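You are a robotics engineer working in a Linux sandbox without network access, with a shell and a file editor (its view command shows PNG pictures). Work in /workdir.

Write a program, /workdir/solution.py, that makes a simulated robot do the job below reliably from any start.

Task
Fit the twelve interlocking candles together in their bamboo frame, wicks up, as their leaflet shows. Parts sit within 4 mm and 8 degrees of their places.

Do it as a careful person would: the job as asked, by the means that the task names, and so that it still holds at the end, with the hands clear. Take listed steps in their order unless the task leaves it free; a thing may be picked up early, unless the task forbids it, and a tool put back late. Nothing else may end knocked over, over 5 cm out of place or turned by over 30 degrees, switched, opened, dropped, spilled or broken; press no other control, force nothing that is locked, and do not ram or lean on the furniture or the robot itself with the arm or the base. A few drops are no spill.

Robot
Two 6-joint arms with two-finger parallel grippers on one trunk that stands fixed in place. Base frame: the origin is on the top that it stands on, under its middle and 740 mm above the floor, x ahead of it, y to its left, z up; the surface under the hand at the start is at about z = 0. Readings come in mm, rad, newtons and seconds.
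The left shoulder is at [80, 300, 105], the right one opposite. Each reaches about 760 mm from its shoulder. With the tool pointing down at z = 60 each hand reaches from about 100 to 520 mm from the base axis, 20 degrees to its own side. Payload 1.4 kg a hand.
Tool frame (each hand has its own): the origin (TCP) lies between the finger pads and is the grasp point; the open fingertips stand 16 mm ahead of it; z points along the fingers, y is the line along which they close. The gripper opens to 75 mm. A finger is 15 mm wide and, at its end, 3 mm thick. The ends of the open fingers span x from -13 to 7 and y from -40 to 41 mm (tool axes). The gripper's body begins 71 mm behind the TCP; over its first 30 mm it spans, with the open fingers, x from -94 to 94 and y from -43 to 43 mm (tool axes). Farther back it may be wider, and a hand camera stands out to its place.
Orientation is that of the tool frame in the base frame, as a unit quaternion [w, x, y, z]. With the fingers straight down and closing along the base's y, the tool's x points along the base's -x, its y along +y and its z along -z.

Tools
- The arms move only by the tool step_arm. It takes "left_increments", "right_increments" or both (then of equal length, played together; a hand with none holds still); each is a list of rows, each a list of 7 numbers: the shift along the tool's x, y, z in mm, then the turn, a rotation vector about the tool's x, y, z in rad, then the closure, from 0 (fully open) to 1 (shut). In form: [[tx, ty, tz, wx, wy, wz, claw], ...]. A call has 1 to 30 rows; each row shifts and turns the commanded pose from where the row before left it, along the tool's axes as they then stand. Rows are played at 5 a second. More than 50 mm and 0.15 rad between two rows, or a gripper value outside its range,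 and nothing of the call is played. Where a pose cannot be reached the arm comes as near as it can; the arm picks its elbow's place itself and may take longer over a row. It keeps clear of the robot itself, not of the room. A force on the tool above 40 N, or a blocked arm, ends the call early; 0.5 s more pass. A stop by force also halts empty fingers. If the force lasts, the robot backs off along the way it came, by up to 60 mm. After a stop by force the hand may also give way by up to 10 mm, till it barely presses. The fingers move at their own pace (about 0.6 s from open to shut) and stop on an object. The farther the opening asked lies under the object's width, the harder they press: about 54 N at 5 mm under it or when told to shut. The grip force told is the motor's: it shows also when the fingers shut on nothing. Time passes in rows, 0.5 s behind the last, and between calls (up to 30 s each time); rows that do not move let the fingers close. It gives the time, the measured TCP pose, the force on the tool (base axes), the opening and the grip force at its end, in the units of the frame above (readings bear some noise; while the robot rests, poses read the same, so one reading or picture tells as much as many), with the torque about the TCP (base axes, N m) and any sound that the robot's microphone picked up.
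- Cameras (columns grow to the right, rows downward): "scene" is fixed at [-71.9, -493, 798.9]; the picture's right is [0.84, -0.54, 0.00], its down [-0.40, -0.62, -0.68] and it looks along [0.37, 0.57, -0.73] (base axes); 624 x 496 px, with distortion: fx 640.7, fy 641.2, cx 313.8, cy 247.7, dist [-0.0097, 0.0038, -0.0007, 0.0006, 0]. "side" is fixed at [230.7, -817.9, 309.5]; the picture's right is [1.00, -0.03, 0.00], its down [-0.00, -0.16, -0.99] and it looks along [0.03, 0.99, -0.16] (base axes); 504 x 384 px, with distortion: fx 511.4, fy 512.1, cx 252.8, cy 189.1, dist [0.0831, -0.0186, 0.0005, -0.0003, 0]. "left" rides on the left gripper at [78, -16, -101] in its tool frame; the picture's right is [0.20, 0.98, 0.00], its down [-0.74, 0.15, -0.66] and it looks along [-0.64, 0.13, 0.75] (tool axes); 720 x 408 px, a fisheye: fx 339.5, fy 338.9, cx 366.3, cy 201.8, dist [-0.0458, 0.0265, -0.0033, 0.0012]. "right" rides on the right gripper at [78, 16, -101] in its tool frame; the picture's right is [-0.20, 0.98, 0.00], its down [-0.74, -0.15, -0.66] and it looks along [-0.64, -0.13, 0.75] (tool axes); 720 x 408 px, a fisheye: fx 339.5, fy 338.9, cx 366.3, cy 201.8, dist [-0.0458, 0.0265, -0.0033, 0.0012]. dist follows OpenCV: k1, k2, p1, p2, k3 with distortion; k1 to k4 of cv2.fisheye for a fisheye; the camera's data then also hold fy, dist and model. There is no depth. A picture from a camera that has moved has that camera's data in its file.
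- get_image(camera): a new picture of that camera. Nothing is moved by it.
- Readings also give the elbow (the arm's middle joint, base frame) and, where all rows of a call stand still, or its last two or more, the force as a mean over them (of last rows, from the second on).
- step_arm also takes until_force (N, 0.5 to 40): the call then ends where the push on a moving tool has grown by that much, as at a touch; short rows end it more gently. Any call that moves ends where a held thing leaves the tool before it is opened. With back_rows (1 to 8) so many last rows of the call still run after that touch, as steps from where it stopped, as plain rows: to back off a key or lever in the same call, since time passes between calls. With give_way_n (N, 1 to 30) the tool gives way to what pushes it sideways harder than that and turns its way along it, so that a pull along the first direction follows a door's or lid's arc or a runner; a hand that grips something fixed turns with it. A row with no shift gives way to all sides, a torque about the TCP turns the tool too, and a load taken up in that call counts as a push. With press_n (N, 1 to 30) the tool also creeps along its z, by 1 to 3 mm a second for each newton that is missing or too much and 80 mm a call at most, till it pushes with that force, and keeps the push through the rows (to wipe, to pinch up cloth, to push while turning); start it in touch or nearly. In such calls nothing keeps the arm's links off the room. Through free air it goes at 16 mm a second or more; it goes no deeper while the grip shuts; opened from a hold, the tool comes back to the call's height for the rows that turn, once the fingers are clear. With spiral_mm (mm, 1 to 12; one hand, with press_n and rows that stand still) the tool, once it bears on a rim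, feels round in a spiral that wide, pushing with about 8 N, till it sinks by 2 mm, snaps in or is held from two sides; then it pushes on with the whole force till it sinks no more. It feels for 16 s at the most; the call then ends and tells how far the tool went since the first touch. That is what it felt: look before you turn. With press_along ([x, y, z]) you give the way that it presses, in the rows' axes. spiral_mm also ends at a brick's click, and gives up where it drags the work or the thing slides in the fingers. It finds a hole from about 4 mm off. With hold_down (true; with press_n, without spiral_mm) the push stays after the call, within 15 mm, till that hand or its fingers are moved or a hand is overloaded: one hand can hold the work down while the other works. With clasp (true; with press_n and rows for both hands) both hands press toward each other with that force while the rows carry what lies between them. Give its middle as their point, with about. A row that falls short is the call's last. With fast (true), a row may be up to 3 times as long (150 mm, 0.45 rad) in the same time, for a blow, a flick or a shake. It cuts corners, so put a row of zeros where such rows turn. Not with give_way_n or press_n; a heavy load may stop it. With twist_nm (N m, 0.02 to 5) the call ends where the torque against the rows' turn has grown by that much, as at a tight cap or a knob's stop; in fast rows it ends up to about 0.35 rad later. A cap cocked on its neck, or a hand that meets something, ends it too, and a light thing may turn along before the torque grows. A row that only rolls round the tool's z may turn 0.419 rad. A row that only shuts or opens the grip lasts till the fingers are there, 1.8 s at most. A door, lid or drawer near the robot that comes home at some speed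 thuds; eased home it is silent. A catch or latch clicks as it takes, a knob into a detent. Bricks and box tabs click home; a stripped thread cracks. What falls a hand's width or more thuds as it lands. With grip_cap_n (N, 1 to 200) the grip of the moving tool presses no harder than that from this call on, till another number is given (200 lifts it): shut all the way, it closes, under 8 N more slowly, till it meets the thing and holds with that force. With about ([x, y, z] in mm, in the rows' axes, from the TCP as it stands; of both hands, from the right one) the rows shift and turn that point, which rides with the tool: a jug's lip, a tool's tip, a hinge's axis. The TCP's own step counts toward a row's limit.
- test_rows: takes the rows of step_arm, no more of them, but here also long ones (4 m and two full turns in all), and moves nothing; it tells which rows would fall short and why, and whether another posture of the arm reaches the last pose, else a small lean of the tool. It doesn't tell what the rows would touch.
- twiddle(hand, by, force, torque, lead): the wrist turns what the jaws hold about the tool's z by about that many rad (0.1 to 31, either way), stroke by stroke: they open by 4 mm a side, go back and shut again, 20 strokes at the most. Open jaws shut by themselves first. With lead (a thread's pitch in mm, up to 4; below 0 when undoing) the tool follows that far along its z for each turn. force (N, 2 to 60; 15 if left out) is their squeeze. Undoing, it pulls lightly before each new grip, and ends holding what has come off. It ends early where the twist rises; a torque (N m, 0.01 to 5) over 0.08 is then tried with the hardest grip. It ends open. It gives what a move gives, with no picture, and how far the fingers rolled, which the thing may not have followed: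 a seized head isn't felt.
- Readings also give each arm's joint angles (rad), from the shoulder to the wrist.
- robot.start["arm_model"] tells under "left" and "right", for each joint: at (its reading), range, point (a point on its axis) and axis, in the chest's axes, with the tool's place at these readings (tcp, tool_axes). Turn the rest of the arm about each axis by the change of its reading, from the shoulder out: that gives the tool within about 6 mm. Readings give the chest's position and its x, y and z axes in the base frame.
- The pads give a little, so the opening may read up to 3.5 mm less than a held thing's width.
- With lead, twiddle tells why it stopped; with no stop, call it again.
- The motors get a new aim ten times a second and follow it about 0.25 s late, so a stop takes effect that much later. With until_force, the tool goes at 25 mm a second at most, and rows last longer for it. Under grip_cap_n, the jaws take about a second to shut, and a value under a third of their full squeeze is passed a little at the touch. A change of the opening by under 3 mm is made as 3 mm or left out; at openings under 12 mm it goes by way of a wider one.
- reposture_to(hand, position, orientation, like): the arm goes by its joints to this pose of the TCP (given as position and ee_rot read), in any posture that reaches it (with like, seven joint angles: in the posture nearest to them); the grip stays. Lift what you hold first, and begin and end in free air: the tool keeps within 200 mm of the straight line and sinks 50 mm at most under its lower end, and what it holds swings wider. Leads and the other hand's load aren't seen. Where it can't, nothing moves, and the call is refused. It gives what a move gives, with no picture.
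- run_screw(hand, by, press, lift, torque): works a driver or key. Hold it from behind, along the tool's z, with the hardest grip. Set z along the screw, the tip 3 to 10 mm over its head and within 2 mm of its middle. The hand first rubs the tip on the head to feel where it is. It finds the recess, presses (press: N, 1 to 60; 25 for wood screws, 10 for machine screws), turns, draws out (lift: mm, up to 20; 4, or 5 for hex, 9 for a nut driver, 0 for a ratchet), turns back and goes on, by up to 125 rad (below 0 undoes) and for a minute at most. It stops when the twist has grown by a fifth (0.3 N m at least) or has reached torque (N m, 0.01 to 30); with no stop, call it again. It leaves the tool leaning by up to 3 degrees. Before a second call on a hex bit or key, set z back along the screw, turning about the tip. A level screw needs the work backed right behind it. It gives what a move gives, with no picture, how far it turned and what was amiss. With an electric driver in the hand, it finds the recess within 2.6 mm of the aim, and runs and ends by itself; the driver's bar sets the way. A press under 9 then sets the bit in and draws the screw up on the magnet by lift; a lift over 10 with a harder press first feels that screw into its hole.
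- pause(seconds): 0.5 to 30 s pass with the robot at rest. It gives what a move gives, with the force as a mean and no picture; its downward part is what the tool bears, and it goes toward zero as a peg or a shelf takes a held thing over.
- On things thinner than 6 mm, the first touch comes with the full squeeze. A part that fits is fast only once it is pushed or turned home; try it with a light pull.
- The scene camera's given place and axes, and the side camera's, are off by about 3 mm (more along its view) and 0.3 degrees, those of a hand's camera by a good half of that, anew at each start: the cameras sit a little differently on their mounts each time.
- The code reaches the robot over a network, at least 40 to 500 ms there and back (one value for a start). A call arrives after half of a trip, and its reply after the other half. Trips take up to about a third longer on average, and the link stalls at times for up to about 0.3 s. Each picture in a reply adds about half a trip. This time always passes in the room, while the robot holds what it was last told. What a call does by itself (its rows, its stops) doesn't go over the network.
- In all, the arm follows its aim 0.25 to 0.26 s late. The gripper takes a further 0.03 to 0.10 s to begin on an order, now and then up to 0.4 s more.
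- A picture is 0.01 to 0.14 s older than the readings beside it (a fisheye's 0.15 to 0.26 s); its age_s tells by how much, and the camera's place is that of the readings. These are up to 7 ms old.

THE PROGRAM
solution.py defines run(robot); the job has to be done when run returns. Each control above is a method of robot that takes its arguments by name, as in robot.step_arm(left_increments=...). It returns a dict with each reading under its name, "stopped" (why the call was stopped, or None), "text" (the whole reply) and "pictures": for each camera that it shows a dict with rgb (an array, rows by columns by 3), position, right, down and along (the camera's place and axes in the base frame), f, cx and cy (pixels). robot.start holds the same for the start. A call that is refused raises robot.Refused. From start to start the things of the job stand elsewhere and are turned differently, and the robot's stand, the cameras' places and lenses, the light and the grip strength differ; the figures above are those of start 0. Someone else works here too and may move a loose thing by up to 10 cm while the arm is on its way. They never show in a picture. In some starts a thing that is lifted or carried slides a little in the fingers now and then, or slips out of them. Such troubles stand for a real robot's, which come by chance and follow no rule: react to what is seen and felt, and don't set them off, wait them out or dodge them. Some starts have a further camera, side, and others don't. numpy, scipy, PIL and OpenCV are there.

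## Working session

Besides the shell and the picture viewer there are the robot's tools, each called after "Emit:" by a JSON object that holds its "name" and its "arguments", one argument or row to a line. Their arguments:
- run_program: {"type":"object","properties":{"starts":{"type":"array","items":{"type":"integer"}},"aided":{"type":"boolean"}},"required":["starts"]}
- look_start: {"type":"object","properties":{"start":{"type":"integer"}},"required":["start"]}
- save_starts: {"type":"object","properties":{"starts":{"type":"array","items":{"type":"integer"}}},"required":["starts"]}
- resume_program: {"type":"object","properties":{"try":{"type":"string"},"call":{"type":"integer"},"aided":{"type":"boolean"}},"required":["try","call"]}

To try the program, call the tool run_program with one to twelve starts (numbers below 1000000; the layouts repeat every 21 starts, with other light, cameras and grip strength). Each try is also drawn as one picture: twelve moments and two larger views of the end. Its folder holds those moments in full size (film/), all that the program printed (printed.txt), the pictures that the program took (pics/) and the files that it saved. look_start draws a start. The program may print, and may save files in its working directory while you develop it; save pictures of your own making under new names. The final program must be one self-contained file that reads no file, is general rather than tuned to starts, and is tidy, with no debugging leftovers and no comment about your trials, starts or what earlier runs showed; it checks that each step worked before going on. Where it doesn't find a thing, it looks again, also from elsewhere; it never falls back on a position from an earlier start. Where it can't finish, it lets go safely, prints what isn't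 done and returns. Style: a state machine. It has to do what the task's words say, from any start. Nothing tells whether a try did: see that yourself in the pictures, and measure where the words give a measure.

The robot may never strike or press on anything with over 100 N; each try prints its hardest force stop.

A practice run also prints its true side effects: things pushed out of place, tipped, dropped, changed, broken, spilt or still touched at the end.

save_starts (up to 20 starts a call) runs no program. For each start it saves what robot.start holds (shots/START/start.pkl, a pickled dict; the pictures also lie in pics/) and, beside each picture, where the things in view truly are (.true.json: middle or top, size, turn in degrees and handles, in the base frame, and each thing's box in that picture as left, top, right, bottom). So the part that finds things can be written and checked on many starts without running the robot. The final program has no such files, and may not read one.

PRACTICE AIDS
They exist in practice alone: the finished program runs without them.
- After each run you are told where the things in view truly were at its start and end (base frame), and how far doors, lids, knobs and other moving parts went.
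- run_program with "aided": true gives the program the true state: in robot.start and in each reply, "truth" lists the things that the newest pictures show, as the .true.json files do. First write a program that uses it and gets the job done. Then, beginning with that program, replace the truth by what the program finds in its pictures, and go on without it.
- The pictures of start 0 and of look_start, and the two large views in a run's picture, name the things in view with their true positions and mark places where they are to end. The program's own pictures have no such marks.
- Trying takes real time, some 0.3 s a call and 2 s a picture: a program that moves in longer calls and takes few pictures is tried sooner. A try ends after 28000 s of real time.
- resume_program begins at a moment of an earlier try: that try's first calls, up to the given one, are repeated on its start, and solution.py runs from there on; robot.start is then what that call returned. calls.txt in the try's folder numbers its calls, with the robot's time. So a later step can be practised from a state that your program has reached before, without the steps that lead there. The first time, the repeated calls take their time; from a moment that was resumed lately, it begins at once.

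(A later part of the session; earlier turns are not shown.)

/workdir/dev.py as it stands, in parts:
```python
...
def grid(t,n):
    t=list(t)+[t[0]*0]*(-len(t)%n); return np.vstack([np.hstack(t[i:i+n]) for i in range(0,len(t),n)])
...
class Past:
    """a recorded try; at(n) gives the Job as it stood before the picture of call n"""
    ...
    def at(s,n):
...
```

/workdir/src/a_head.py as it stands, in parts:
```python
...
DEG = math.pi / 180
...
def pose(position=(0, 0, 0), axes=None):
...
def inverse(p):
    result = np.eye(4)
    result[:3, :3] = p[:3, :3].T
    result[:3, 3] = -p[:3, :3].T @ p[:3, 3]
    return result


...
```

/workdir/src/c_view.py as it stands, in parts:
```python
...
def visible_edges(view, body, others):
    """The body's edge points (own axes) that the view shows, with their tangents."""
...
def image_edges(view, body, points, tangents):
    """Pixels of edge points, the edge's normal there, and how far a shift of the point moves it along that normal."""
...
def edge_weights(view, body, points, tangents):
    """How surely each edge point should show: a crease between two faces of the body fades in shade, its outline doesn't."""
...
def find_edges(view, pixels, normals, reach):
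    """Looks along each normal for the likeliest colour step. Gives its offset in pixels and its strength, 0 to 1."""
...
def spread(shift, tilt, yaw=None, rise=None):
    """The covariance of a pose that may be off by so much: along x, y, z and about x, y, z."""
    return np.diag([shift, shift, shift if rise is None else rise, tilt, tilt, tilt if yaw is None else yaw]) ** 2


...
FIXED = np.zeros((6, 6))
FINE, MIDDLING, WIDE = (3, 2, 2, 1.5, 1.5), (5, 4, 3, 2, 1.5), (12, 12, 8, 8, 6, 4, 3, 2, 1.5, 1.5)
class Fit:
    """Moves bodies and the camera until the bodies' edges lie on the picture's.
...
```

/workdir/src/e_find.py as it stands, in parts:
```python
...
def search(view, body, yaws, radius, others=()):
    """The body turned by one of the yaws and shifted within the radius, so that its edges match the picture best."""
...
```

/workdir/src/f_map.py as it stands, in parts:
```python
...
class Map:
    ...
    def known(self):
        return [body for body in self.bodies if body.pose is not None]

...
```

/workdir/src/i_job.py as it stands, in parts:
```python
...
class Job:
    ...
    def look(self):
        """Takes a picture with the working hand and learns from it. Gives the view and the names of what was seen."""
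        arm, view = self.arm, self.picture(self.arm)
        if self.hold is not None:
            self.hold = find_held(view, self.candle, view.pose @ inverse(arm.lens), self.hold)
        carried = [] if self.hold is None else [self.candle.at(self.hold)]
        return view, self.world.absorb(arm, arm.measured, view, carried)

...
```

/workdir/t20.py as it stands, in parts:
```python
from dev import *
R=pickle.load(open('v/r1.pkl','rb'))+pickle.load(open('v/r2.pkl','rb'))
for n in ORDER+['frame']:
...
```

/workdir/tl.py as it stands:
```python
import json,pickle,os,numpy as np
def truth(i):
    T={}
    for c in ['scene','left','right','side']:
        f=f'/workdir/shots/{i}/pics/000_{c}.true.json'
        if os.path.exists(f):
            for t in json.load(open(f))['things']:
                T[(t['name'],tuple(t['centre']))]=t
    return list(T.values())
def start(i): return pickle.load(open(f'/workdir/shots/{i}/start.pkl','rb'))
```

```bash
cd /workdir && cat > t21.py <<'E'
from dev import *
R=pickle.load(open('v/r1.pkl','rb'))+pickle.load(open('v/r2.pkl','rb'))
R=sorted([x for x in R if x[5]>=100 and x[8]<220],key=lambda x:x[6]); ims=[]; done=set()
for x in R:
    if (x[0],x[2]) in done or x[2]=='frame': continue
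    done.add((x[0],x[2])); P=Past(x[0]); J=P.at(x[1]); b=J.world.candles[x[2]]; bp=b.pose; v,seen=J.look()
    f=b.at(b.pose if b.pose is not None else bp); O=[o for o in J.world.known() if o is not b]+([J.candle.at(v.pose@inverse(J.arm.lens)@J.hold)] if J.hold is not None else [])
    fit=Fit(v,[f],block_diag(spread(4.0,1.5*DEG,5*DEG,4.0),FIXED),others=O,reaches=MIDDLING)
    p,t=visible_edges(v,f,O); w=edge_weights(v,f,p,t); _,px,nm,_=image_edges(v,f,p,t); off,st=find_edges(v,px,nm,1.5)
    c=px.mean(0).astype(int); S=4; im=cv2.warpAffine(np.clip(255*(v.image[:,:,::-1]/255)**.7,0,255).astype(np.uint8),np.float32([[S,0,-S*(c[0]-68)],[0,S,-S*(c[1]-68)]]),(136*S,136*S),flags=cv2.INTER_CUBIC)
    for u,o,s,ww in zip(px,off,st,w): cv2.circle(im,tuple(((u-c+68)*S).round().astype(int)),2 if ww==1 else 1,(0,255,0) if abs(o)<.7 and s>.3 else (0,255,255) if abs(o)<.7 and s>0 else (0,0,255),-1)
    cv2.putText(im,'%s %d %s %.2f'%(x[0],x[1],x[2],fit.support[x[2]]),(5,20),0,.6,(255,255,255),2); ims.append(im)
    if len(ims)==6: break
cv2.imwrite('v/a.png',grid(ims,3))
E
python3 t21.py; python3 - <<'E'
from dev import *
O=pickle.load(open('runs/012_start4/out.pkl','rb'))
import re
for o in O: pass
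ok=[o for o in O if 'every row' in o[5]]; bad=[o for o in O if re.search(r'row (5, )?6 \(',o[5]) and 'body' in o[5] and not re.search(r'[1-4], 5, 6',o[5])]
f=lambda S:np.array([[o[2],o[3]-46,o[4]-38] for o in S])
a,b=f(ok),f(bad); print(len(a),len(b))
for name,m in (('base',lambda v:np.minimum(v[:,0],v[:,1])<v[:,2]),('mast',lambda v:np.minimum(v[:,0],v[:,1])>=v[:,2])):
    for j,nn in enumerate(('gap','post','mast')): print(name,nn,'ok',np.percentile(a[m(a),j],[0,5,25,50]),'bad',np.percentile(b[m(b),j],[50,75,95,100]),m(a).sum(),m(b).sum())
E
```

```text
208 202
base gap ok [-4.13  3.45 11.81 21.35] bad [-1.81  4.68 19.27 34.29] 132 195
base post ok [15.4  27.9  43.13 55.91] bad [ 22.19  35.15  82.31 125.84] 132 195
base mast ok [ 20.22  59.08 122.47 172.95] bad [127.88 176.46 215.6  226.65] 132 195
mast gap ok [11.93 35.44 64.44 97.88] bad [134.85 166.22 187.03 190.49] 76 7
mast post ok [ 44.8   65.98  95.81 143.09] bad [149.85 191.94 228.38 238.08] 76 7
mast mast ok [-14.46 -11.73  -4.72   7.19] bad [-5.92 -0.93  6.93  9.07] 76 7
```

View /workdir/v/a.png

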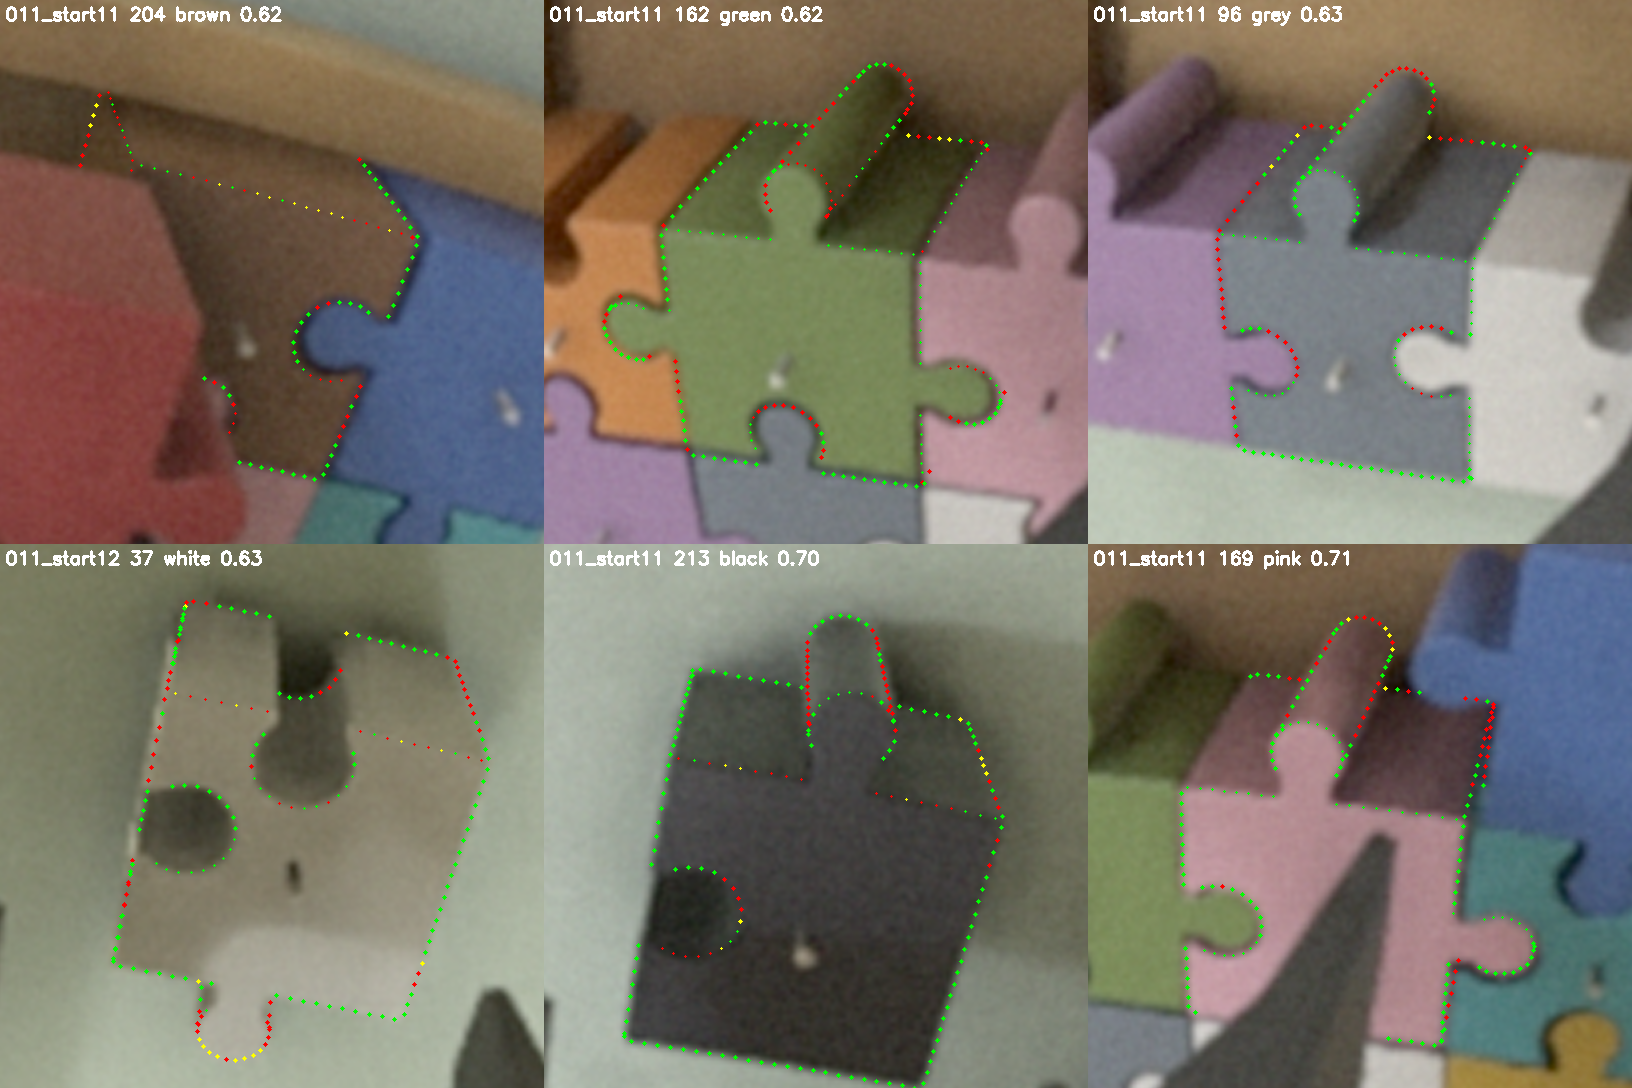

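```bash
cd /workdir && ls -la . src && wc -l src/*.py
```

```text
.:
total 264
drwxr-xr-x  9 agent agent  4096 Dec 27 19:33 .
drwxr-xr-x 22 root  root   4096 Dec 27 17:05 ..
drwxr-xr-x  2 agent agent  4096 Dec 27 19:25 __pycache__
-rw-r--r--  1 agent agent  4240 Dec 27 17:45 ba.py
-rw-r--r--  1 agent agent  1240 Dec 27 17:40 cam0.py
-rw-r--r--  1 agent agent  2796 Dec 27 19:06 dbg.py
-rw-r--r--  1 agent agent  4733 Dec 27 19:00 dev.py
-rw-r--r--  1 agent agent  1328 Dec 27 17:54 e1.py
-rw-r--r--  1 agent agent   879 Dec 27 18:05 e2.py
-rw-r--r--  1 agent agent   927 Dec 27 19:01 e3.py
-rw-r--r--  1 agent agent  1515 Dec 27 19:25 e4.py
-rw-r--r--  1 agent agent  1804 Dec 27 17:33 exp_base.py
-rw-r--r--  1 agent agent  1316 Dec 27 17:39 kin0.py
-rwxr-xr-x  1 agent agent   160 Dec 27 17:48 mk.sh
drwxr-xr-x  2 agent agent  4096 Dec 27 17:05 pics
-rw-r--r--  1 agent agent   697 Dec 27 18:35 rec.py
drwxr-xr-x 30 agent agent  4096 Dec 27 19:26 runs
drwxr-xr-x 42 agent agent  4096 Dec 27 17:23 shots
-rw-r--r--  1 agent agent 78914 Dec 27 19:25 solution.py
drwxr-xr-x  2 agent agent  4096 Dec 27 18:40 src
drwxr-xr-x  3 agent agent  4096 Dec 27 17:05 start0
-rw-r--r--  1 agent agent  1912 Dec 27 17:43 t1.py
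-rw-r--r--  1 agent agent  1137 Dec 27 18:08 t10.py
-rw-r--r--  1 agent agent  1291 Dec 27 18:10 t11.py
-rw-r--r--  1 agent agent   983 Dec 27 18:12 t12.py
-rw-r--r--  1 agent agent   777 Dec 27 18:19 t13.py
-rw-r--r--  1 agent agent   246 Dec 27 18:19 t14.py
-rw-r--r--  1 agent agent  1261 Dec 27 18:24 t15.py
-rw-r--r--  1 agent agent   640 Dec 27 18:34 t16.py
-rw-r--r--  1 agent agent   623 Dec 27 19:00 t17.py
-rw-r--r--  1 agent agent   857 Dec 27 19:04 t18.py
-rw-r--r--  1 agent agent  1173 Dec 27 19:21 t19.py
-rw-r--r--  1 agent agent  2389 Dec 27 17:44 t2.py
-rw-r--r--  1 agent agent  1140 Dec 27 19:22 t20.py
-rw-r--r--  1 agent agent  1320 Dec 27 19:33 t21.py
-rw-r--r--  1 agent agent   227 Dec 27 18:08 t3.py
-rw-r--r--  1 agent agent  1139 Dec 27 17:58 t4.py
-rw-r--r--  1 agent agent   782 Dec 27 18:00 t5.py
-rw-r--r--  1 agent agent  2463 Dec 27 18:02 t6.py
-rw-r--r--  1 agent agent  1316 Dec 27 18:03 t7.py
-rw-r--r--  1 agent agent  2858 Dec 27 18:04 t8.py
-rw-r--r--  1 agent agent   613 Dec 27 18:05 t9.py
-rw-r--r--  1 agent agent   396 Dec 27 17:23 tl.py
drwxr-xr-x  2 agent agent  4096 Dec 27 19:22 v

src:
total 104
drwxr-xr-x 2 agent agent  4096 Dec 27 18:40 .
drwxr-xr-x 9 agent agent  4096 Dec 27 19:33 ..
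-rw-r--r-- 1 agent agent  2509 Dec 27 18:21 a_head.py
-rw-r--r-- 1 agent agent  9543 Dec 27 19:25 b_parts.py
-rw-r--r-- 1 agent agent 12837 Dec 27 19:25 c_view.py
-rw-r--r-- 1 agent agent 12966 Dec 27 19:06 d_arm.py
-rw-r--r-- 1 agent agent  8019 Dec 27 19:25 e_find.py
-rw-r--r-- 1 agent agent  9454 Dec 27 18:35 f_map.py
-rw-r--r-- 1 agent agent  3055 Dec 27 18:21 g_room.py
-rw-r--r-- 1 agent agent 10284 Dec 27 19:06 h_plan.py
-rw-r--r-- 1 agent agent  8757 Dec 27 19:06 i_job.py
   96 src/a_head.py
  195 src/b_parts.py
  235 src/c_view.py
  262 src/d_arm.py
  156 src/e_find.py
  168 src/f_map.py
   53 src/g_room.py
  181 src/h_plan.py
  206 src/i_job.py
 1552 total
```

```bash
cd /workdir && cat src/a_head.py src/b_parts.py src/c_view.py
```

```text
"""Fits twelve interlocking candles into their bamboo frame, in the leaflet's order.

Lengths are in mm and angles in rad. A pose is a 4 x 4 matrix. The joints' readings are only
good to some degrees, so every fine move is steered by fitting the known outlines of the
frame and the candles to the pictures of the hand cameras.
"""
import collections
import functools
import itertools
import math

import cv2
import numpy as np
from scipy import ndimage
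from scipy.linalg import block_diag

DEG = math.pi / 180
UP = np.array([0.0, 0.0, 1.0])


# ---------------------------------------------------------------- poses

def rotation(vector):
    return cv2.Rodrigues(np.asarray(vector, float))[0]


def rotation_vector(matrix):
    skew = np.array([matrix[2, 1] - matrix[1, 2], matrix[0, 2] - matrix[2, 0], matrix[1, 0] - matrix[0, 1]]) / 2
    sine, cosine = np.linalg.norm(skew), (np.trace(matrix) - 1) / 2
    if cosine < -0.99:
        return cv2.Rodrigues(np.ascontiguousarray(matrix))[0].ravel()
    return skew * (math.atan2(sine, cosine) / sine if sine > 1e-9 else 1.0)


def pose(position=(0, 0, 0), axes=None):
    result = np.eye(4)
    result[:3, 3] = position
    if axes is not None:
        u, _, vt = np.linalg.svd(axes)
        result[:3, :3] = u @ vt
    return result


def turn(axis, angle):
    result = np.eye(4)
    result[:3, :3] = rotation(np.eye(3)["xyz".index(axis)] * angle)
    return result


def flat_pose(x, y, yaw, z=0.0):
    return pose((x, y, z)) @ turn("z", yaw)


def inverse(p):
    result = np.eye(4)
    result[:3, :3] = p[:3, :3].T
    result[:3, 3] = -p[:3, :3].T @ p[:3, 3]
    return result


def apply(p, points):
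    return np.asarray(points, float) @ p[:3, :3].T + p[:3, 3]


def nudged(p, step):
    """The pose shifted by step[:3] and turned about its own origin by step[3:], both in base axes."""
    result = p.copy()
    result[:3, :3] = rotation(step[3:]) @ p[:3, :3]
    result[:3, 3] += step[:3]
    return result


def difference(to, start):
    """The step that nudges start onto to."""
    return np.r_[to[:3, 3] - start[:3, 3], rotation_vector(to[:3, :3] @ start[:3, :3].T)]


def raised(p, height):
    return pose((0, 0, height)) @ p


def yaw_of(p):
    return math.atan2(p[1, 0] - p[0, 1], p[0, 0] + p[1, 1])


def tilt_of(p):
    return math.acos(np.clip(p[2, 2], -1, 1))


def wrap(angle):
    return (angle + math.pi) % (2 * math.pi) - math.pi


def unit(vectors):
    return vectors / (np.linalg.norm(vectors, axis=-1, keepdims=True) + 1e-12)


# ---------------------------------------------------------------- the parts

PITCH, HALF, HEIGHT = 36.0, 17.43, 33.6
KNOB_AT, KNOB_RADIUS, KNOB_NECK = 23.57, 4.32, 3.0
SOCKET_AT, SOCKET_RADIUS, SOCKET_MOUTH = 12.42, 5.42, 4.1
FRAME_OUTER, FRAME_INNER, FRAME_HEIGHT, FRAME_FLOOR = (84.2, 66.3), (72.62, 54.56), 25.5, 14.0

# The leaflet's picture from above, row by row, which is also the order of its steps. The sides are
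# right, up, left, down: a knob (+1), a socket (-1) or flat (0), and its place along x or y.
CANDLES = {
    "yellow": ((+1, -1.8), (0, 0.0), (0, 0.0), (+1, 0.0)),
    "white": ((+1, -1.8), (0, 0.0), (-1, -1.8), (-1, -1.8)),
    "grey": ((-1, 1.8), (0, 0.0), (-1, -1.8), (+1, 1.8)),
    "purple": ((0, 0.0), (0, 0.0), (+1, 1.8), (+1, 1.8)),
    "teal": ((-1, 0.0), (-1, 0.0), (0, 0.0), (-1, 1.8)),
    "pink": ((-1, 1.8), (+1, -1.8), (+1, 0.0), (+1, 1.8)),
    "green": ((+1, -1.8), (-1, 1.8), (+1, 1.8), (+1, -1.8)),
    "orange": ((0, 0.0), (-1, 1.8), (-1, -1.8), (-1, 0.0)),
    "blue": ((+1, -1.8), (+1, 1.8), (0, 0.0), (0, 0.0)),
    "brown": ((-1, 1.8), (-1, 1.8), (-1, -1.8), (0, 0.0)),
    "red": ((+1, 0.0), (-1, -1.8), (+1, 1.8), (0, 0.0)),
    "black": ((0, 0.0), (+1, 0.0), (-1, 0.0), (0, 0.0)),
}
ORDER = list(CANDLES)


def slot(name):
    """A candle's place in the frame's own axes."""
    row, column = divmod(ORDER.index(name), 4)
    return pose(((column - 1.5) * PITCH, (1 - row) * PITCH, FRAME_FLOOR))


def line_points(a, b, spacing):
    """Points along a straight edge, kept off its ends, and the edge's direction at each."""
    a, b = np.array(a, float), np.array(b, float)
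    length = np.linalg.norm(b - a)
    margin = min(0.9, length / 2) / length
    share = np.linspace(margin, 1 - margin, max(1, int(length / spacing)))
    return a + share[:, None] * (b - a), np.tile((b - a) / length, (len(share), 1))


class Shape:
    """A solid in its own axes: points on its edges, and a test of what lies inside it."""

    def __init__(self, edges):
        self.points, self.tangents = (np.vstack(part) for part in zip(*edges))
        self.top = self.points[self.points[:, 2] > self.points[:, 2].max() - 0.01]

    def edge_points(self, eye):
        return self.points, self.tangents

    def hides(self, eye, points):
        """Which points lie behind this solid, seen from the eye (all in its own axes)."""
        rays = eye - points
        length = np.linalg.norm(rays, axis=1)
        rays = rays / length[:, None]
        with np.errstate(divide="ignore", invalid="ignore"):
            first, second = (self.box[0] - points) / rays, (self.box[1] - points) / rays
        enter = np.maximum(np.nanmax(np.minimum(first, second), axis=1), 0.0)
        leave = np.minimum(np.nanmin(np.maximum(first, second), axis=1), length)
        near = np.flatnonzero(leave > enter)
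        hidden = np.zeros(len(points), bool)
        if len(near):
            along = enter[near, None] + (leave - enter)[near, None] * np.linspace(0, 1, self.probes)
            hidden[near] = (self.distance(points[near, None] + along[..., None] * rays[near, None]) < -0.15).any(axis=1)
        return hidden


class CandleShape(Shape):
    probes, radius = 24, 34.0

    def __init__(self, sides):
        self.sides, self.knobs = sides, []
        flat, outline = [], []
        for index, (kind, offset) in enumerate(sides):
            axes = rotation(UP * index * math.pi / 2)[:2, :2]
            along = offset if index in (0, 3) else -offset
            corners = [(HALF, -HALF), (HALF, HALF)]
            if kind:
                at, radius, neck = (KNOB_AT, KNOB_RADIUS, KNOB_NECK) if kind > 0 else (SOCKET_AT, SOCKET_RADIUS, SOCKET_MOUTH)
                span = math.pi - math.asin(neck / radius)
                angle = np.linspace(-span, span, 19)
                arc = np.c_[at + kind * radius * np.cos(angle), along + radius * np.sin(angle)]
                flat.append((arc[1:-1] @ axes.T, np.c_[-kind * np.sin(angle), np.cos(angle)][1:-1] @ axes.T))
                corners[1:1] = [(HALF, along - neck), (HALF, along + neck)]
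                outline.append(np.vstack([corners[:2], arc, corners[2:3]]) @ axes.T)
                if kind > 0:
                    self.knobs.append(axes @ (at, along))
            else:
                outline.append(np.array(corners[:1]) @ axes.T)
            flat += [line_points(axes @ a, axes @ b, 1.5) for a, b in zip(corners[::2], corners[1::2])]
        self.outline = np.vstack(outline)
        self.rim, self.rim_tangents = (np.vstack(part) for part in zip(*flat))
        edges = [(np.c_[self.rim, np.full(len(self.rim), z)], np.c_[self.rim_tangents, np.zeros(len(self.rim))])
                 for z in (HEIGHT, 0.0)]
        edges += [line_points((x, y, 0), (x, y, HEIGHT), 2.5) for x in (-HALF, HALF) for y in (-HALF, HALF)]
        super().__init__(edges)
        self.box = np.array([np.r_[self.outline.min(axis=0), 0.0], np.r_[self.outline.max(axis=0), HEIGHT]])
        self.swatches = np.array([(x, y, HEIGHT) for x in (-14, -9, -4, 4, 9, 14) for y in (-14, -9, -4, 4, 9, 14)])
        inside = np.zeros((801, 801), np.uint8)
        cv2.fillPoly(inside, [np.round((self.outline + 40) * 160).astype(np.int32)], 1, shift=4)
        self.field = (ndimage.distance_transform_edt(1 - inside) - ndimage.distance_transform_edt(inside)) / 10 + 0.05

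    def edge_points(self, eye):
        """The fixed edges, and the lines along which the eye's rays graze the knobs."""
        edges = [(self.points, self.tangents)]
        for centre in self.knobs:
            way = eye[:2] - centre
            if np.linalg.norm(way) > 2 * KNOB_RADIUS:
                for sign in (-1, 1):
                    angle = math.atan2(way[1], way[0]) + sign * math.acos(KNOB_RADIUS / np.linalg.norm(way))
                    out = np.array([math.cos(angle), math.sin(angle)])
                    if out @ unit(centre) > -0.55:
                        x, y = centre + KNOB_RADIUS * out
                        edges.append(line_points((x, y, 0), (x, y, HEIGHT), 2.5))
        return tuple(np.vstack(part) for part in zip(*edges))

    def distance(self, points):
        """Roughly how far the points lie outside the candle; below zero inside."""
        flat = np.clip(points[..., :2], -40, 40)
        cell = np.round((flat + 40) * 10).astype(int)
        beside = self.field[cell[..., 1], cell[..., 0]] + np.linalg.norm(points[..., :2] - flat, axis=-1)
        return np.maximum(beside, np.abs(points[..., 2] - HEIGHT / 2) - HEIGHT / 2)


class FrameShape(Shape):
    probes, radius = 40, 109.0

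    def __init__(self):
        edges = []
        for (x, y), low in ((FRAME_OUTER, 0.0), (FRAME_INNER, FRAME_FLOOR)):
            corners = [(x, -y), (x, y), (-x, y), (-x, -y)]
            for a, b in zip(corners, corners[1:] + corners[:1]):
                edges += [line_points((*a, z), (*b, z), 2.2) for z in (FRAME_HEIGHT, low)]
                edges.append(line_points((*a, low), (*a, FRAME_HEIGHT), 3.0))
        super().__init__(edges)
        self.box = np.array([(-FRAME_OUTER[0], -FRAME_OUTER[1], 0.0), (*FRAME_OUTER, FRAME_HEIGHT)])
        self.swatches = np.array([(x, y, FRAME_HEIGHT) for x in np.linspace(-78, 78, 12) for y in (-60, 60)])

    def distance(self, points):
        flat, z = np.abs(points[..., :2]), points[..., 2]
        outside = np.maximum((flat - FRAME_OUTER).max(axis=-1), np.abs(z - FRAME_HEIGHT / 2) - FRAME_HEIGHT / 2)
        return np.maximum(outside, np.minimum((FRAME_INNER - flat).min(axis=-1), z - FRAME_FLOOR))


# A finger's cross-sections in the tool's axes: z, the x of its back edge, and its thickness.
FINGER_FRONT, FINGER_TIP = 6.7, 15.6
FINGER = ((FINGER_TIP, -5.0, 2.7), (-11.5, -28.0, 7.5), (-32.0, -48.0, 16.0), (-52.7, -94.0, 24.7), (-70.0, -94.0, 24.7))


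class FingersShape(Shape):
    """Both fingers at one opening, as far as their outline shows in the hand's own camera."""
    radius = 0.0

    def __init__(self, opening):
        edges = []
        for sign in (-1, 1):
            outer = [(FINGER_FRONT, sign * (opening / 2 + thickness), z) for z, _, thickness in FINGER[:4]]
            pad = [(x, sign * opening / 2, z) for z, x, _ in FINGER[:2]]
            lines = [*zip(outer, outer[1:]), pad, (pad[0], (FINGER_FRONT, *pad[0][1:]))]
            edges += [line_points(a, b, 1.5) for a, b in lines]
        super().__init__(edges)
        self.box = np.zeros((2, 3))

    def distance(self, points):
        return np.ones(points.shape[:-1])


class Body:
    """A part, and where it is believed to be in the base frame (None while it is not found).

    told_from is the distance from which it was last told from the other parts and from its other turns."""

    def __init__(self, name, shape, where=None):
        self.name, self.shape, self.pose = name, shape, where
        self.told_from = math.inf

    def at(self, where):
        return Body(self.name, self.shape, where)

    def middle(self):
        return apply(self.pose, (0, 0, self.shape.box[1, 2] / 2))

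    def distance(self, points):
        return self.shape.distance(apply(inverse(self.pose), points))

    def hides(self, eye, points):
        """Which points lie behind this body, seen from the eye."""
        way, rays = self.middle() - eye, unit(points - eye)
        if not len(points) or np.linalg.norm(way - (rays @ way)[:, None] * rays, axis=1).min() > self.shape.radius:
            return np.zeros(len(points), bool)
        into = inverse(self.pose)
        return self.shape.hides(apply(into, eye), apply(into, points))


# ---------------------------------------------------------------- pictures and edge fits

TINT_AXES = np.array([[1 / 3, 1, -0.5], [1 / 3, -1, -0.5], [1 / 3, 0, 1]], np.float32)
CELL = 4.0
TABLE_XS, TABLE_YS = np.arange(-60.0, 760, CELL), np.arange(-520.0, 600, CELL)


def level_grid(xs, ys, z):
    return np.stack(np.broadcast_arrays(np.asarray(xs, float)[:, None], np.asarray(ys, float), z), -1)


def sample(image, pixels):
    """The image's values at these pixels (an array of any shape by 2)."""
    flat = pixels.reshape(-1, 2).astype(np.float32)
    count = len(flat)
    flat = np.vstack([flat, np.zeros((-count % 512 or 512, 2), np.float32)]).reshape(-1, 512, 2)
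    values = cv2.remap(image, flat, None, cv2.INTER_LINEAR, borderMode=cv2.BORDER_REPLICATE)
    return values.reshape(-1, *image.shape[2:])[:count].reshape(pixels.shape[:-1] + image.shape[2:])


class View:
    """One picture with its camera."""

    def __init__(self, picture):
        self.image = picture["rgb"].astype(np.float32)
        self.pose = pose(picture["position"], np.array([picture["right"], picture["down"], picture["along"]], float).T)
        self.focal = np.array([picture["f"], picture.get("fy", picture["f"])], float)
        self.centre = np.array([picture["cx"], picture["cy"]], float)
        self.fisheye = picture.get("model") == "fisheye"
        self.dist = np.array(picture.get("dist", [0.0] * 5), float)
        self.plan_key = self.plan = None
        self.usable = np.zeros(self.image.shape[:2], np.uint8)
        self.usable[3:-3, 3:-3] = 1
        if self.fisheye:
            rows, columns = np.indices(self.usable.shape)
            self.usable[np.hypot(columns - self.centre[0], rows - self.centre[1]) > 1.02 * self.focal[0]] = 0

    @property
    def eye(self):
        return self.pose[:3, 3]

    def pixels_of(self, local):
        """Pixels of points given in the camera's own axes."""
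        x, y, z = local[..., 0], local[..., 1], local[..., 2]
        k = self.dist
        if self.fisheye:
            radius = np.hypot(x, y) + 1e-9
            angle = np.minimum(np.arctan2(radius, z), 1.5)
            a2 = angle * angle
            gain = angle * (1 + a2 * (k[0] + a2 * (k[1] + a2 * (k[2] + a2 * k[3])))) / radius
            return np.stack([x * gain, y * gain], -1) * self.focal + self.centre
        z = np.maximum(z, 0.5 * np.hypot(x, y) + 1e-9)
        x, y = x / z, y / z
        r2 = x * x + y * y
        gain = 1 + r2 * (k[0] + r2 * (k[1] + r2 * k[4]))
        return np.stack([x * gain + 2 * k[2] * x * y + k[3] * (r2 + 2 * x * x),
                         y * gain + 2 * k[3] * x * y + k[2] * (r2 + 2 * y * y)], -1) * self.focal + self.centre

    def project(self, points):
        return self.pixels_of((points - self.eye) @ self.pose[:3, :3])

    def rays(self, pixels):
        matrix = np.array([[self.focal[0], 0, self.centre[0]], [0, self.focal[1], self.centre[1]], [0, 0, 1]])
        undistort = cv2.fisheye.undistortPoints if self.fisheye else cv2.undistortPoints
        flat = undistort(np.asarray(pixels, float).reshape(-1, 1, 2), matrix, self.dist).reshape(-1, 2)
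        return unit(np.c_[flat, np.ones(len(flat))] @ self.pose[:3, :3].T)

    def on_level(self, pixels, z):
        """Where the pixels' rays meet the level plane at this height."""
        rays = self.rays(pixels)
        return self.eye + rays * ((z - self.eye[2]) / np.minimum(rays[:, 2:], -1e-3))

    def mask_gripper(self, opening):
        """Leaves out what the hand's own gripper covers. The camera's pose has to be in the tool's axes."""
        pieces = [[(x, y, z) for x in np.linspace(-94, FINGER_FRONT, 5) for y in np.linspace(-1, 1, 9) * (opening / 2 + 25)
                   for z in (-66, -90)]]
        for sign in (-1, 1):
            rings = [[(x, sign * (opening / 2 + y), z) for x in (back, FINGER_FRONT) for y in (0, thickness)]
                     for z, back, thickness in FINGER]
            pieces += [a + b for a, b in zip(rings, rings[1:])]
        covered = np.zeros_like(self.usable)
        for piece in pieces:
            cv2.fillConvexPoly(covered, cv2.convexHull(self.project(np.array(piece)).astype(np.int32)), 1)
        self.usable[cv2.dilate(covered, np.ones((9, 9), np.uint8)) > 0] = 0

    def shows(self, pixels):
        """Which pixels lie in the picture, clear of the camera's own gripper."""
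        column = np.clip(np.round(pixels[..., 0]), 0, self.usable.shape[1] - 1).astype(int)
        row = np.clip(np.round(pixels[..., 1]), 0, self.usable.shape[0] - 1).astype(int)
        return self.usable[row, column] > 0

    def tint(self):
        """Each pixel's colour against the table's: brightness, red over green, blue over both (all as logarithms)."""
        tint = np.log(cv2.GaussianBlur(self.image, (0, 0), 1.2) + 10) @ TINT_AXES
        pixels = self.project(level_grid(np.arange(80, 500, 6), np.arange(-120, 420, 6), 0.0))
        seen = sample(tint, pixels)[self.shows(pixels)]
        table = np.array([5.0, -0.07, -0.14], np.float32)
        for width in (0.1, 0.07, 0.05, 0.04, 0.04):
            weight = np.exp(-0.5 * (((seen - table) / (0.45, width, 1.5 * width)) ** 2).sum(axis=1))
            table = (weight @ seen + table) / (weight.sum() + 1)
        return tint - table.astype(np.float32)

    def from_above(self, level):
        """The tints over the table's cells at this height, and which of the cells show well."""
        key = (level, self.pose.tobytes())
        if self.plan_key != key:
            pixels = self.project(level_grid(TABLE_XS, TABLE_YS, level))
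            near = np.hypot(TABLE_XS[:, None] - self.eye[0], TABLE_YS - self.eye[1]) < 60 + 1.5 * self.eye[2]
            self.plan_key, self.plan = key, (sample(self.tint, pixels), self.shows(pixels) & near)
        return self.plan

    def response(self):
        """For each of eight directions, how well each pixel passes for an edge across it: about -0.3 to 0.7."""
        soft = cv2.GaussianBlur(self.image, (0, 0), 1.3)
        across, down = cv2.Sobel(soft, -1, 1, 0) / 8, cv2.Sobel(soft, -1, 0, 1) / 8
        xx, xy, yy = (np.einsum("rck,rck->rc", a, b) for a, b in ((across, across), (across, down), (down, down)))
        maps = []
        for angle in np.arange(8) * math.pi / 8:
            c, s = math.cos(angle), math.sin(angle)
            power = np.maximum(c * c * xx + 2 * c * s * xy + s * s * yy, 0)
            size = np.sqrt(power)
            maps.append((size / (size + 5) * (power / (xx + yy + 1e-6)) ** 2 - 0.25) * self.usable)
        return np.array(maps, np.float32)


def visible_edges(view, body, others):
    """The body's edge points (own axes) that the view shows, with their tangents."""
    points, tangents = body.shape.edge_points(apply(inverse(body.pose), view.eye))
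    world = apply(body.pose, points)
    ahead = unit(world - view.eye)
    keep = view.shows(view.project(world)) & (np.linalg.norm(np.cross(ahead, tangents @ body.pose[:3, :3].T), axis=1) > 0.25)
    for other in [body] + [b for b in others if b is not body]:
        keep[keep] = ~other.hides(view.eye, world[keep])
    return points[keep], tangents[keep]


def image_edges(view, body, points, tangents):
    """Pixels of edge points, the edge's normal there, and how far a shift of the point moves it along that normal."""
    world = apply(body.pose, points)
    pixels = view.project(world)
    slopes = (view.project(world[:, None] + 0.05 * np.eye(3)) - pixels[:, None]) / 0.05
    along = unit(np.einsum("nk,nkd->nd", tangents @ body.pose[:3, :3].T, slopes))
    normals = np.c_[along[:, 1], -along[:, 0]]
    return world, pixels, normals, np.einsum("nkd,nd->nk", slopes, normals)


def edge_weights(view, body, points, tangents):
    """How surely each edge point should show: a crease between two faces of the body fades in shade, its outline doesn't."""
    rays = unit(points - apply(inverse(body.pose), view.eye))
    aside = 0.7 * unit(np.cross(rays, tangents))
    behind = points[:, None] + np.array([1.5, 4.0])[:, None] * rays[:, None]
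    covered = [(body.shape.distance(behind + sign * aside[:, None]) < 0).any(axis=1) for sign in (-1, 1)]
    return np.where(covered[0] & covered[1], 0.4, 1.0)


def find_edges(view, pixels, normals, reach):
    """Looks along each normal for the likeliest colour step. Gives its offset in pixels and its strength, 0 to 1."""
    steps = np.arange(-reach - 3, reach + 3.01, 0.5)
    sideways = np.c_[-normals[:, 1], normals[:, 0]]
    line = pixels[:, None] + steps[:, None] * normals[:, None]
    profile = sum(sample(view.image, line + shift * sideways[:, None]) for shift in (-1.0, 0.0, 1.0)) / 3
    slope = np.linalg.norm(ndimage.gaussian_filter1d(profile, 1.3, axis=1, order=1), axis=2) * 2
    before, middle, after = slope[:, :-2], slope[:, 1:-1], slope[:, 2:]
    offsets = steps[1:-1] + 0.25 * (before - after) / np.minimum(before - 2 * middle + after, -1e-6)
    strength = middle ** 2 / (middle ** 2 + 6.0 ** 2)
    peak = (middle >= before) & (middle > after) & (np.abs(offsets) <= reach)
    merit = np.where(peak, strength * middle ** 0.25 * np.exp(-0.5 * np.minimum((offsets / (0.6 * reach)) ** 2, 50)), 0.0)
    best = merit.argmax(axis=1)[:, None]
    pick = lambda values: np.take_along_axis(values, best, axis=1)[:, 0]
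    found = pick(merit) > 0
    return np.where(found, pick(offsets), 0.0), np.where(found, pick(strength), 0.0)


def spread(shift, tilt, yaw=None, rise=None):
    """The covariance of a pose that may be off by so much: along x, y, z and about x, y, z."""
    return np.diag([shift, shift, shift if rise is None else rise, tilt, tilt, tilt if yaw is None else yaw]) ** 2


def standing(shift, yaw):
    return spread(shift, 0.0, yaw, 0.0)


FIXED = np.zeros((6, 6))
FINE, MIDDLING, WIDE = (3, 2, 2, 1.5, 1.5), (5, 4, 3, 2, 1.5), (12, 12, 8, 8, 6, 4, 3, 2, 1.5, 1.5)


class Fit:
    """Moves bodies and the camera until the bodies' edges lie on the picture's.

    The priors are the poses expected of the bodies and, last, of the camera, and the covariance is theirs.
    Afterwards support[name] is the share of a body's visible edge points that lie on an edge and count[name]
    their number; pull and stiffness tell what the picture adds to the priors.
    """

    def __init__(self, view, bodies, covariance, priors=None, others=(), reaches=FINE):
        self.view, self.bodies = view, bodies
        movers = bodies + [view]
        priors = priors or [mover.pose for mover in movers]
        identity = np.eye(len(covariance))
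        for index, reach in enumerate(reaches):
            if index in (0, len(reaches) - 2):
                edges = [visible_edges(view, body, bodies + list(others)) for body in bodies]
            jacobian, offsets, strength, owner = self.measure(edges, reach)
            to_priors = np.concatenate([difference(prior, mover.pose) for prior, mover in zip(priors, movers)])
            misfit = offsets
            for cut in (1.5 * reach, reach, 0.6 * reach):
                weighted = jacobian.T * (strength * np.maximum(1 - (misfit / cut) ** 2, 0) ** 2 / (0.4 * reach) ** 2)
                normal = weighted @ jacobian
                step = np.linalg.solve(identity + covariance @ normal, to_priors + covariance @ (weighted @ offsets))
                misfit = offsets - jacobian @ step
            for mover, part in zip(movers, step.reshape(-1, 6)):
                mover.pose = nudged(mover.pose, part)
        self.pull = weighted @ misfit
        self.stiffness = np.linalg.solve(identity + normal @ covariance, normal)
        on_edge = (np.abs(misfit) < 0.7) * np.minimum(2 * strength, 1)
        self.count = {body.name: int((owner == i).sum()) for i, body in enumerate(bodies)}
        weights = [edge_weights(view, body, *edge) for body, edge in zip(bodies, edges)]
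        self.support = {body.name: float(on_edge[owner == i] @ weights[i] / (weights[i].sum() + 1e-9)) for i, body in enumerate(bodies)}

    def measure(self, edges, reach):
        view, parts = self.view, []
        for index, (body, (points, tangents)) in enumerate(zip(self.bodies, edges)):
            world, pixels, normals, slopes = image_edges(view, body, points, tangents)
            jacobian = np.zeros((len(points), 6 * len(self.bodies) + 6))
            jacobian[:, 6 * index:6 * index + 6] = np.c_[slopes, np.cross(world - body.pose[:3, 3], slopes)]
            jacobian[:, -6:] = -np.c_[slopes, np.cross(world - view.eye, slopes)]
            parts.append((jacobian, pixels, normals, np.full(len(points), index)))
        jacobian, pixels, normals, owner = (np.concatenate(part) for part in zip(*parts))
        if not len(owner):
            return jacobian, np.zeros(0), np.zeros(0), owner
        return (jacobian, *find_edges(view, pixels, normals, reach), owner)
```

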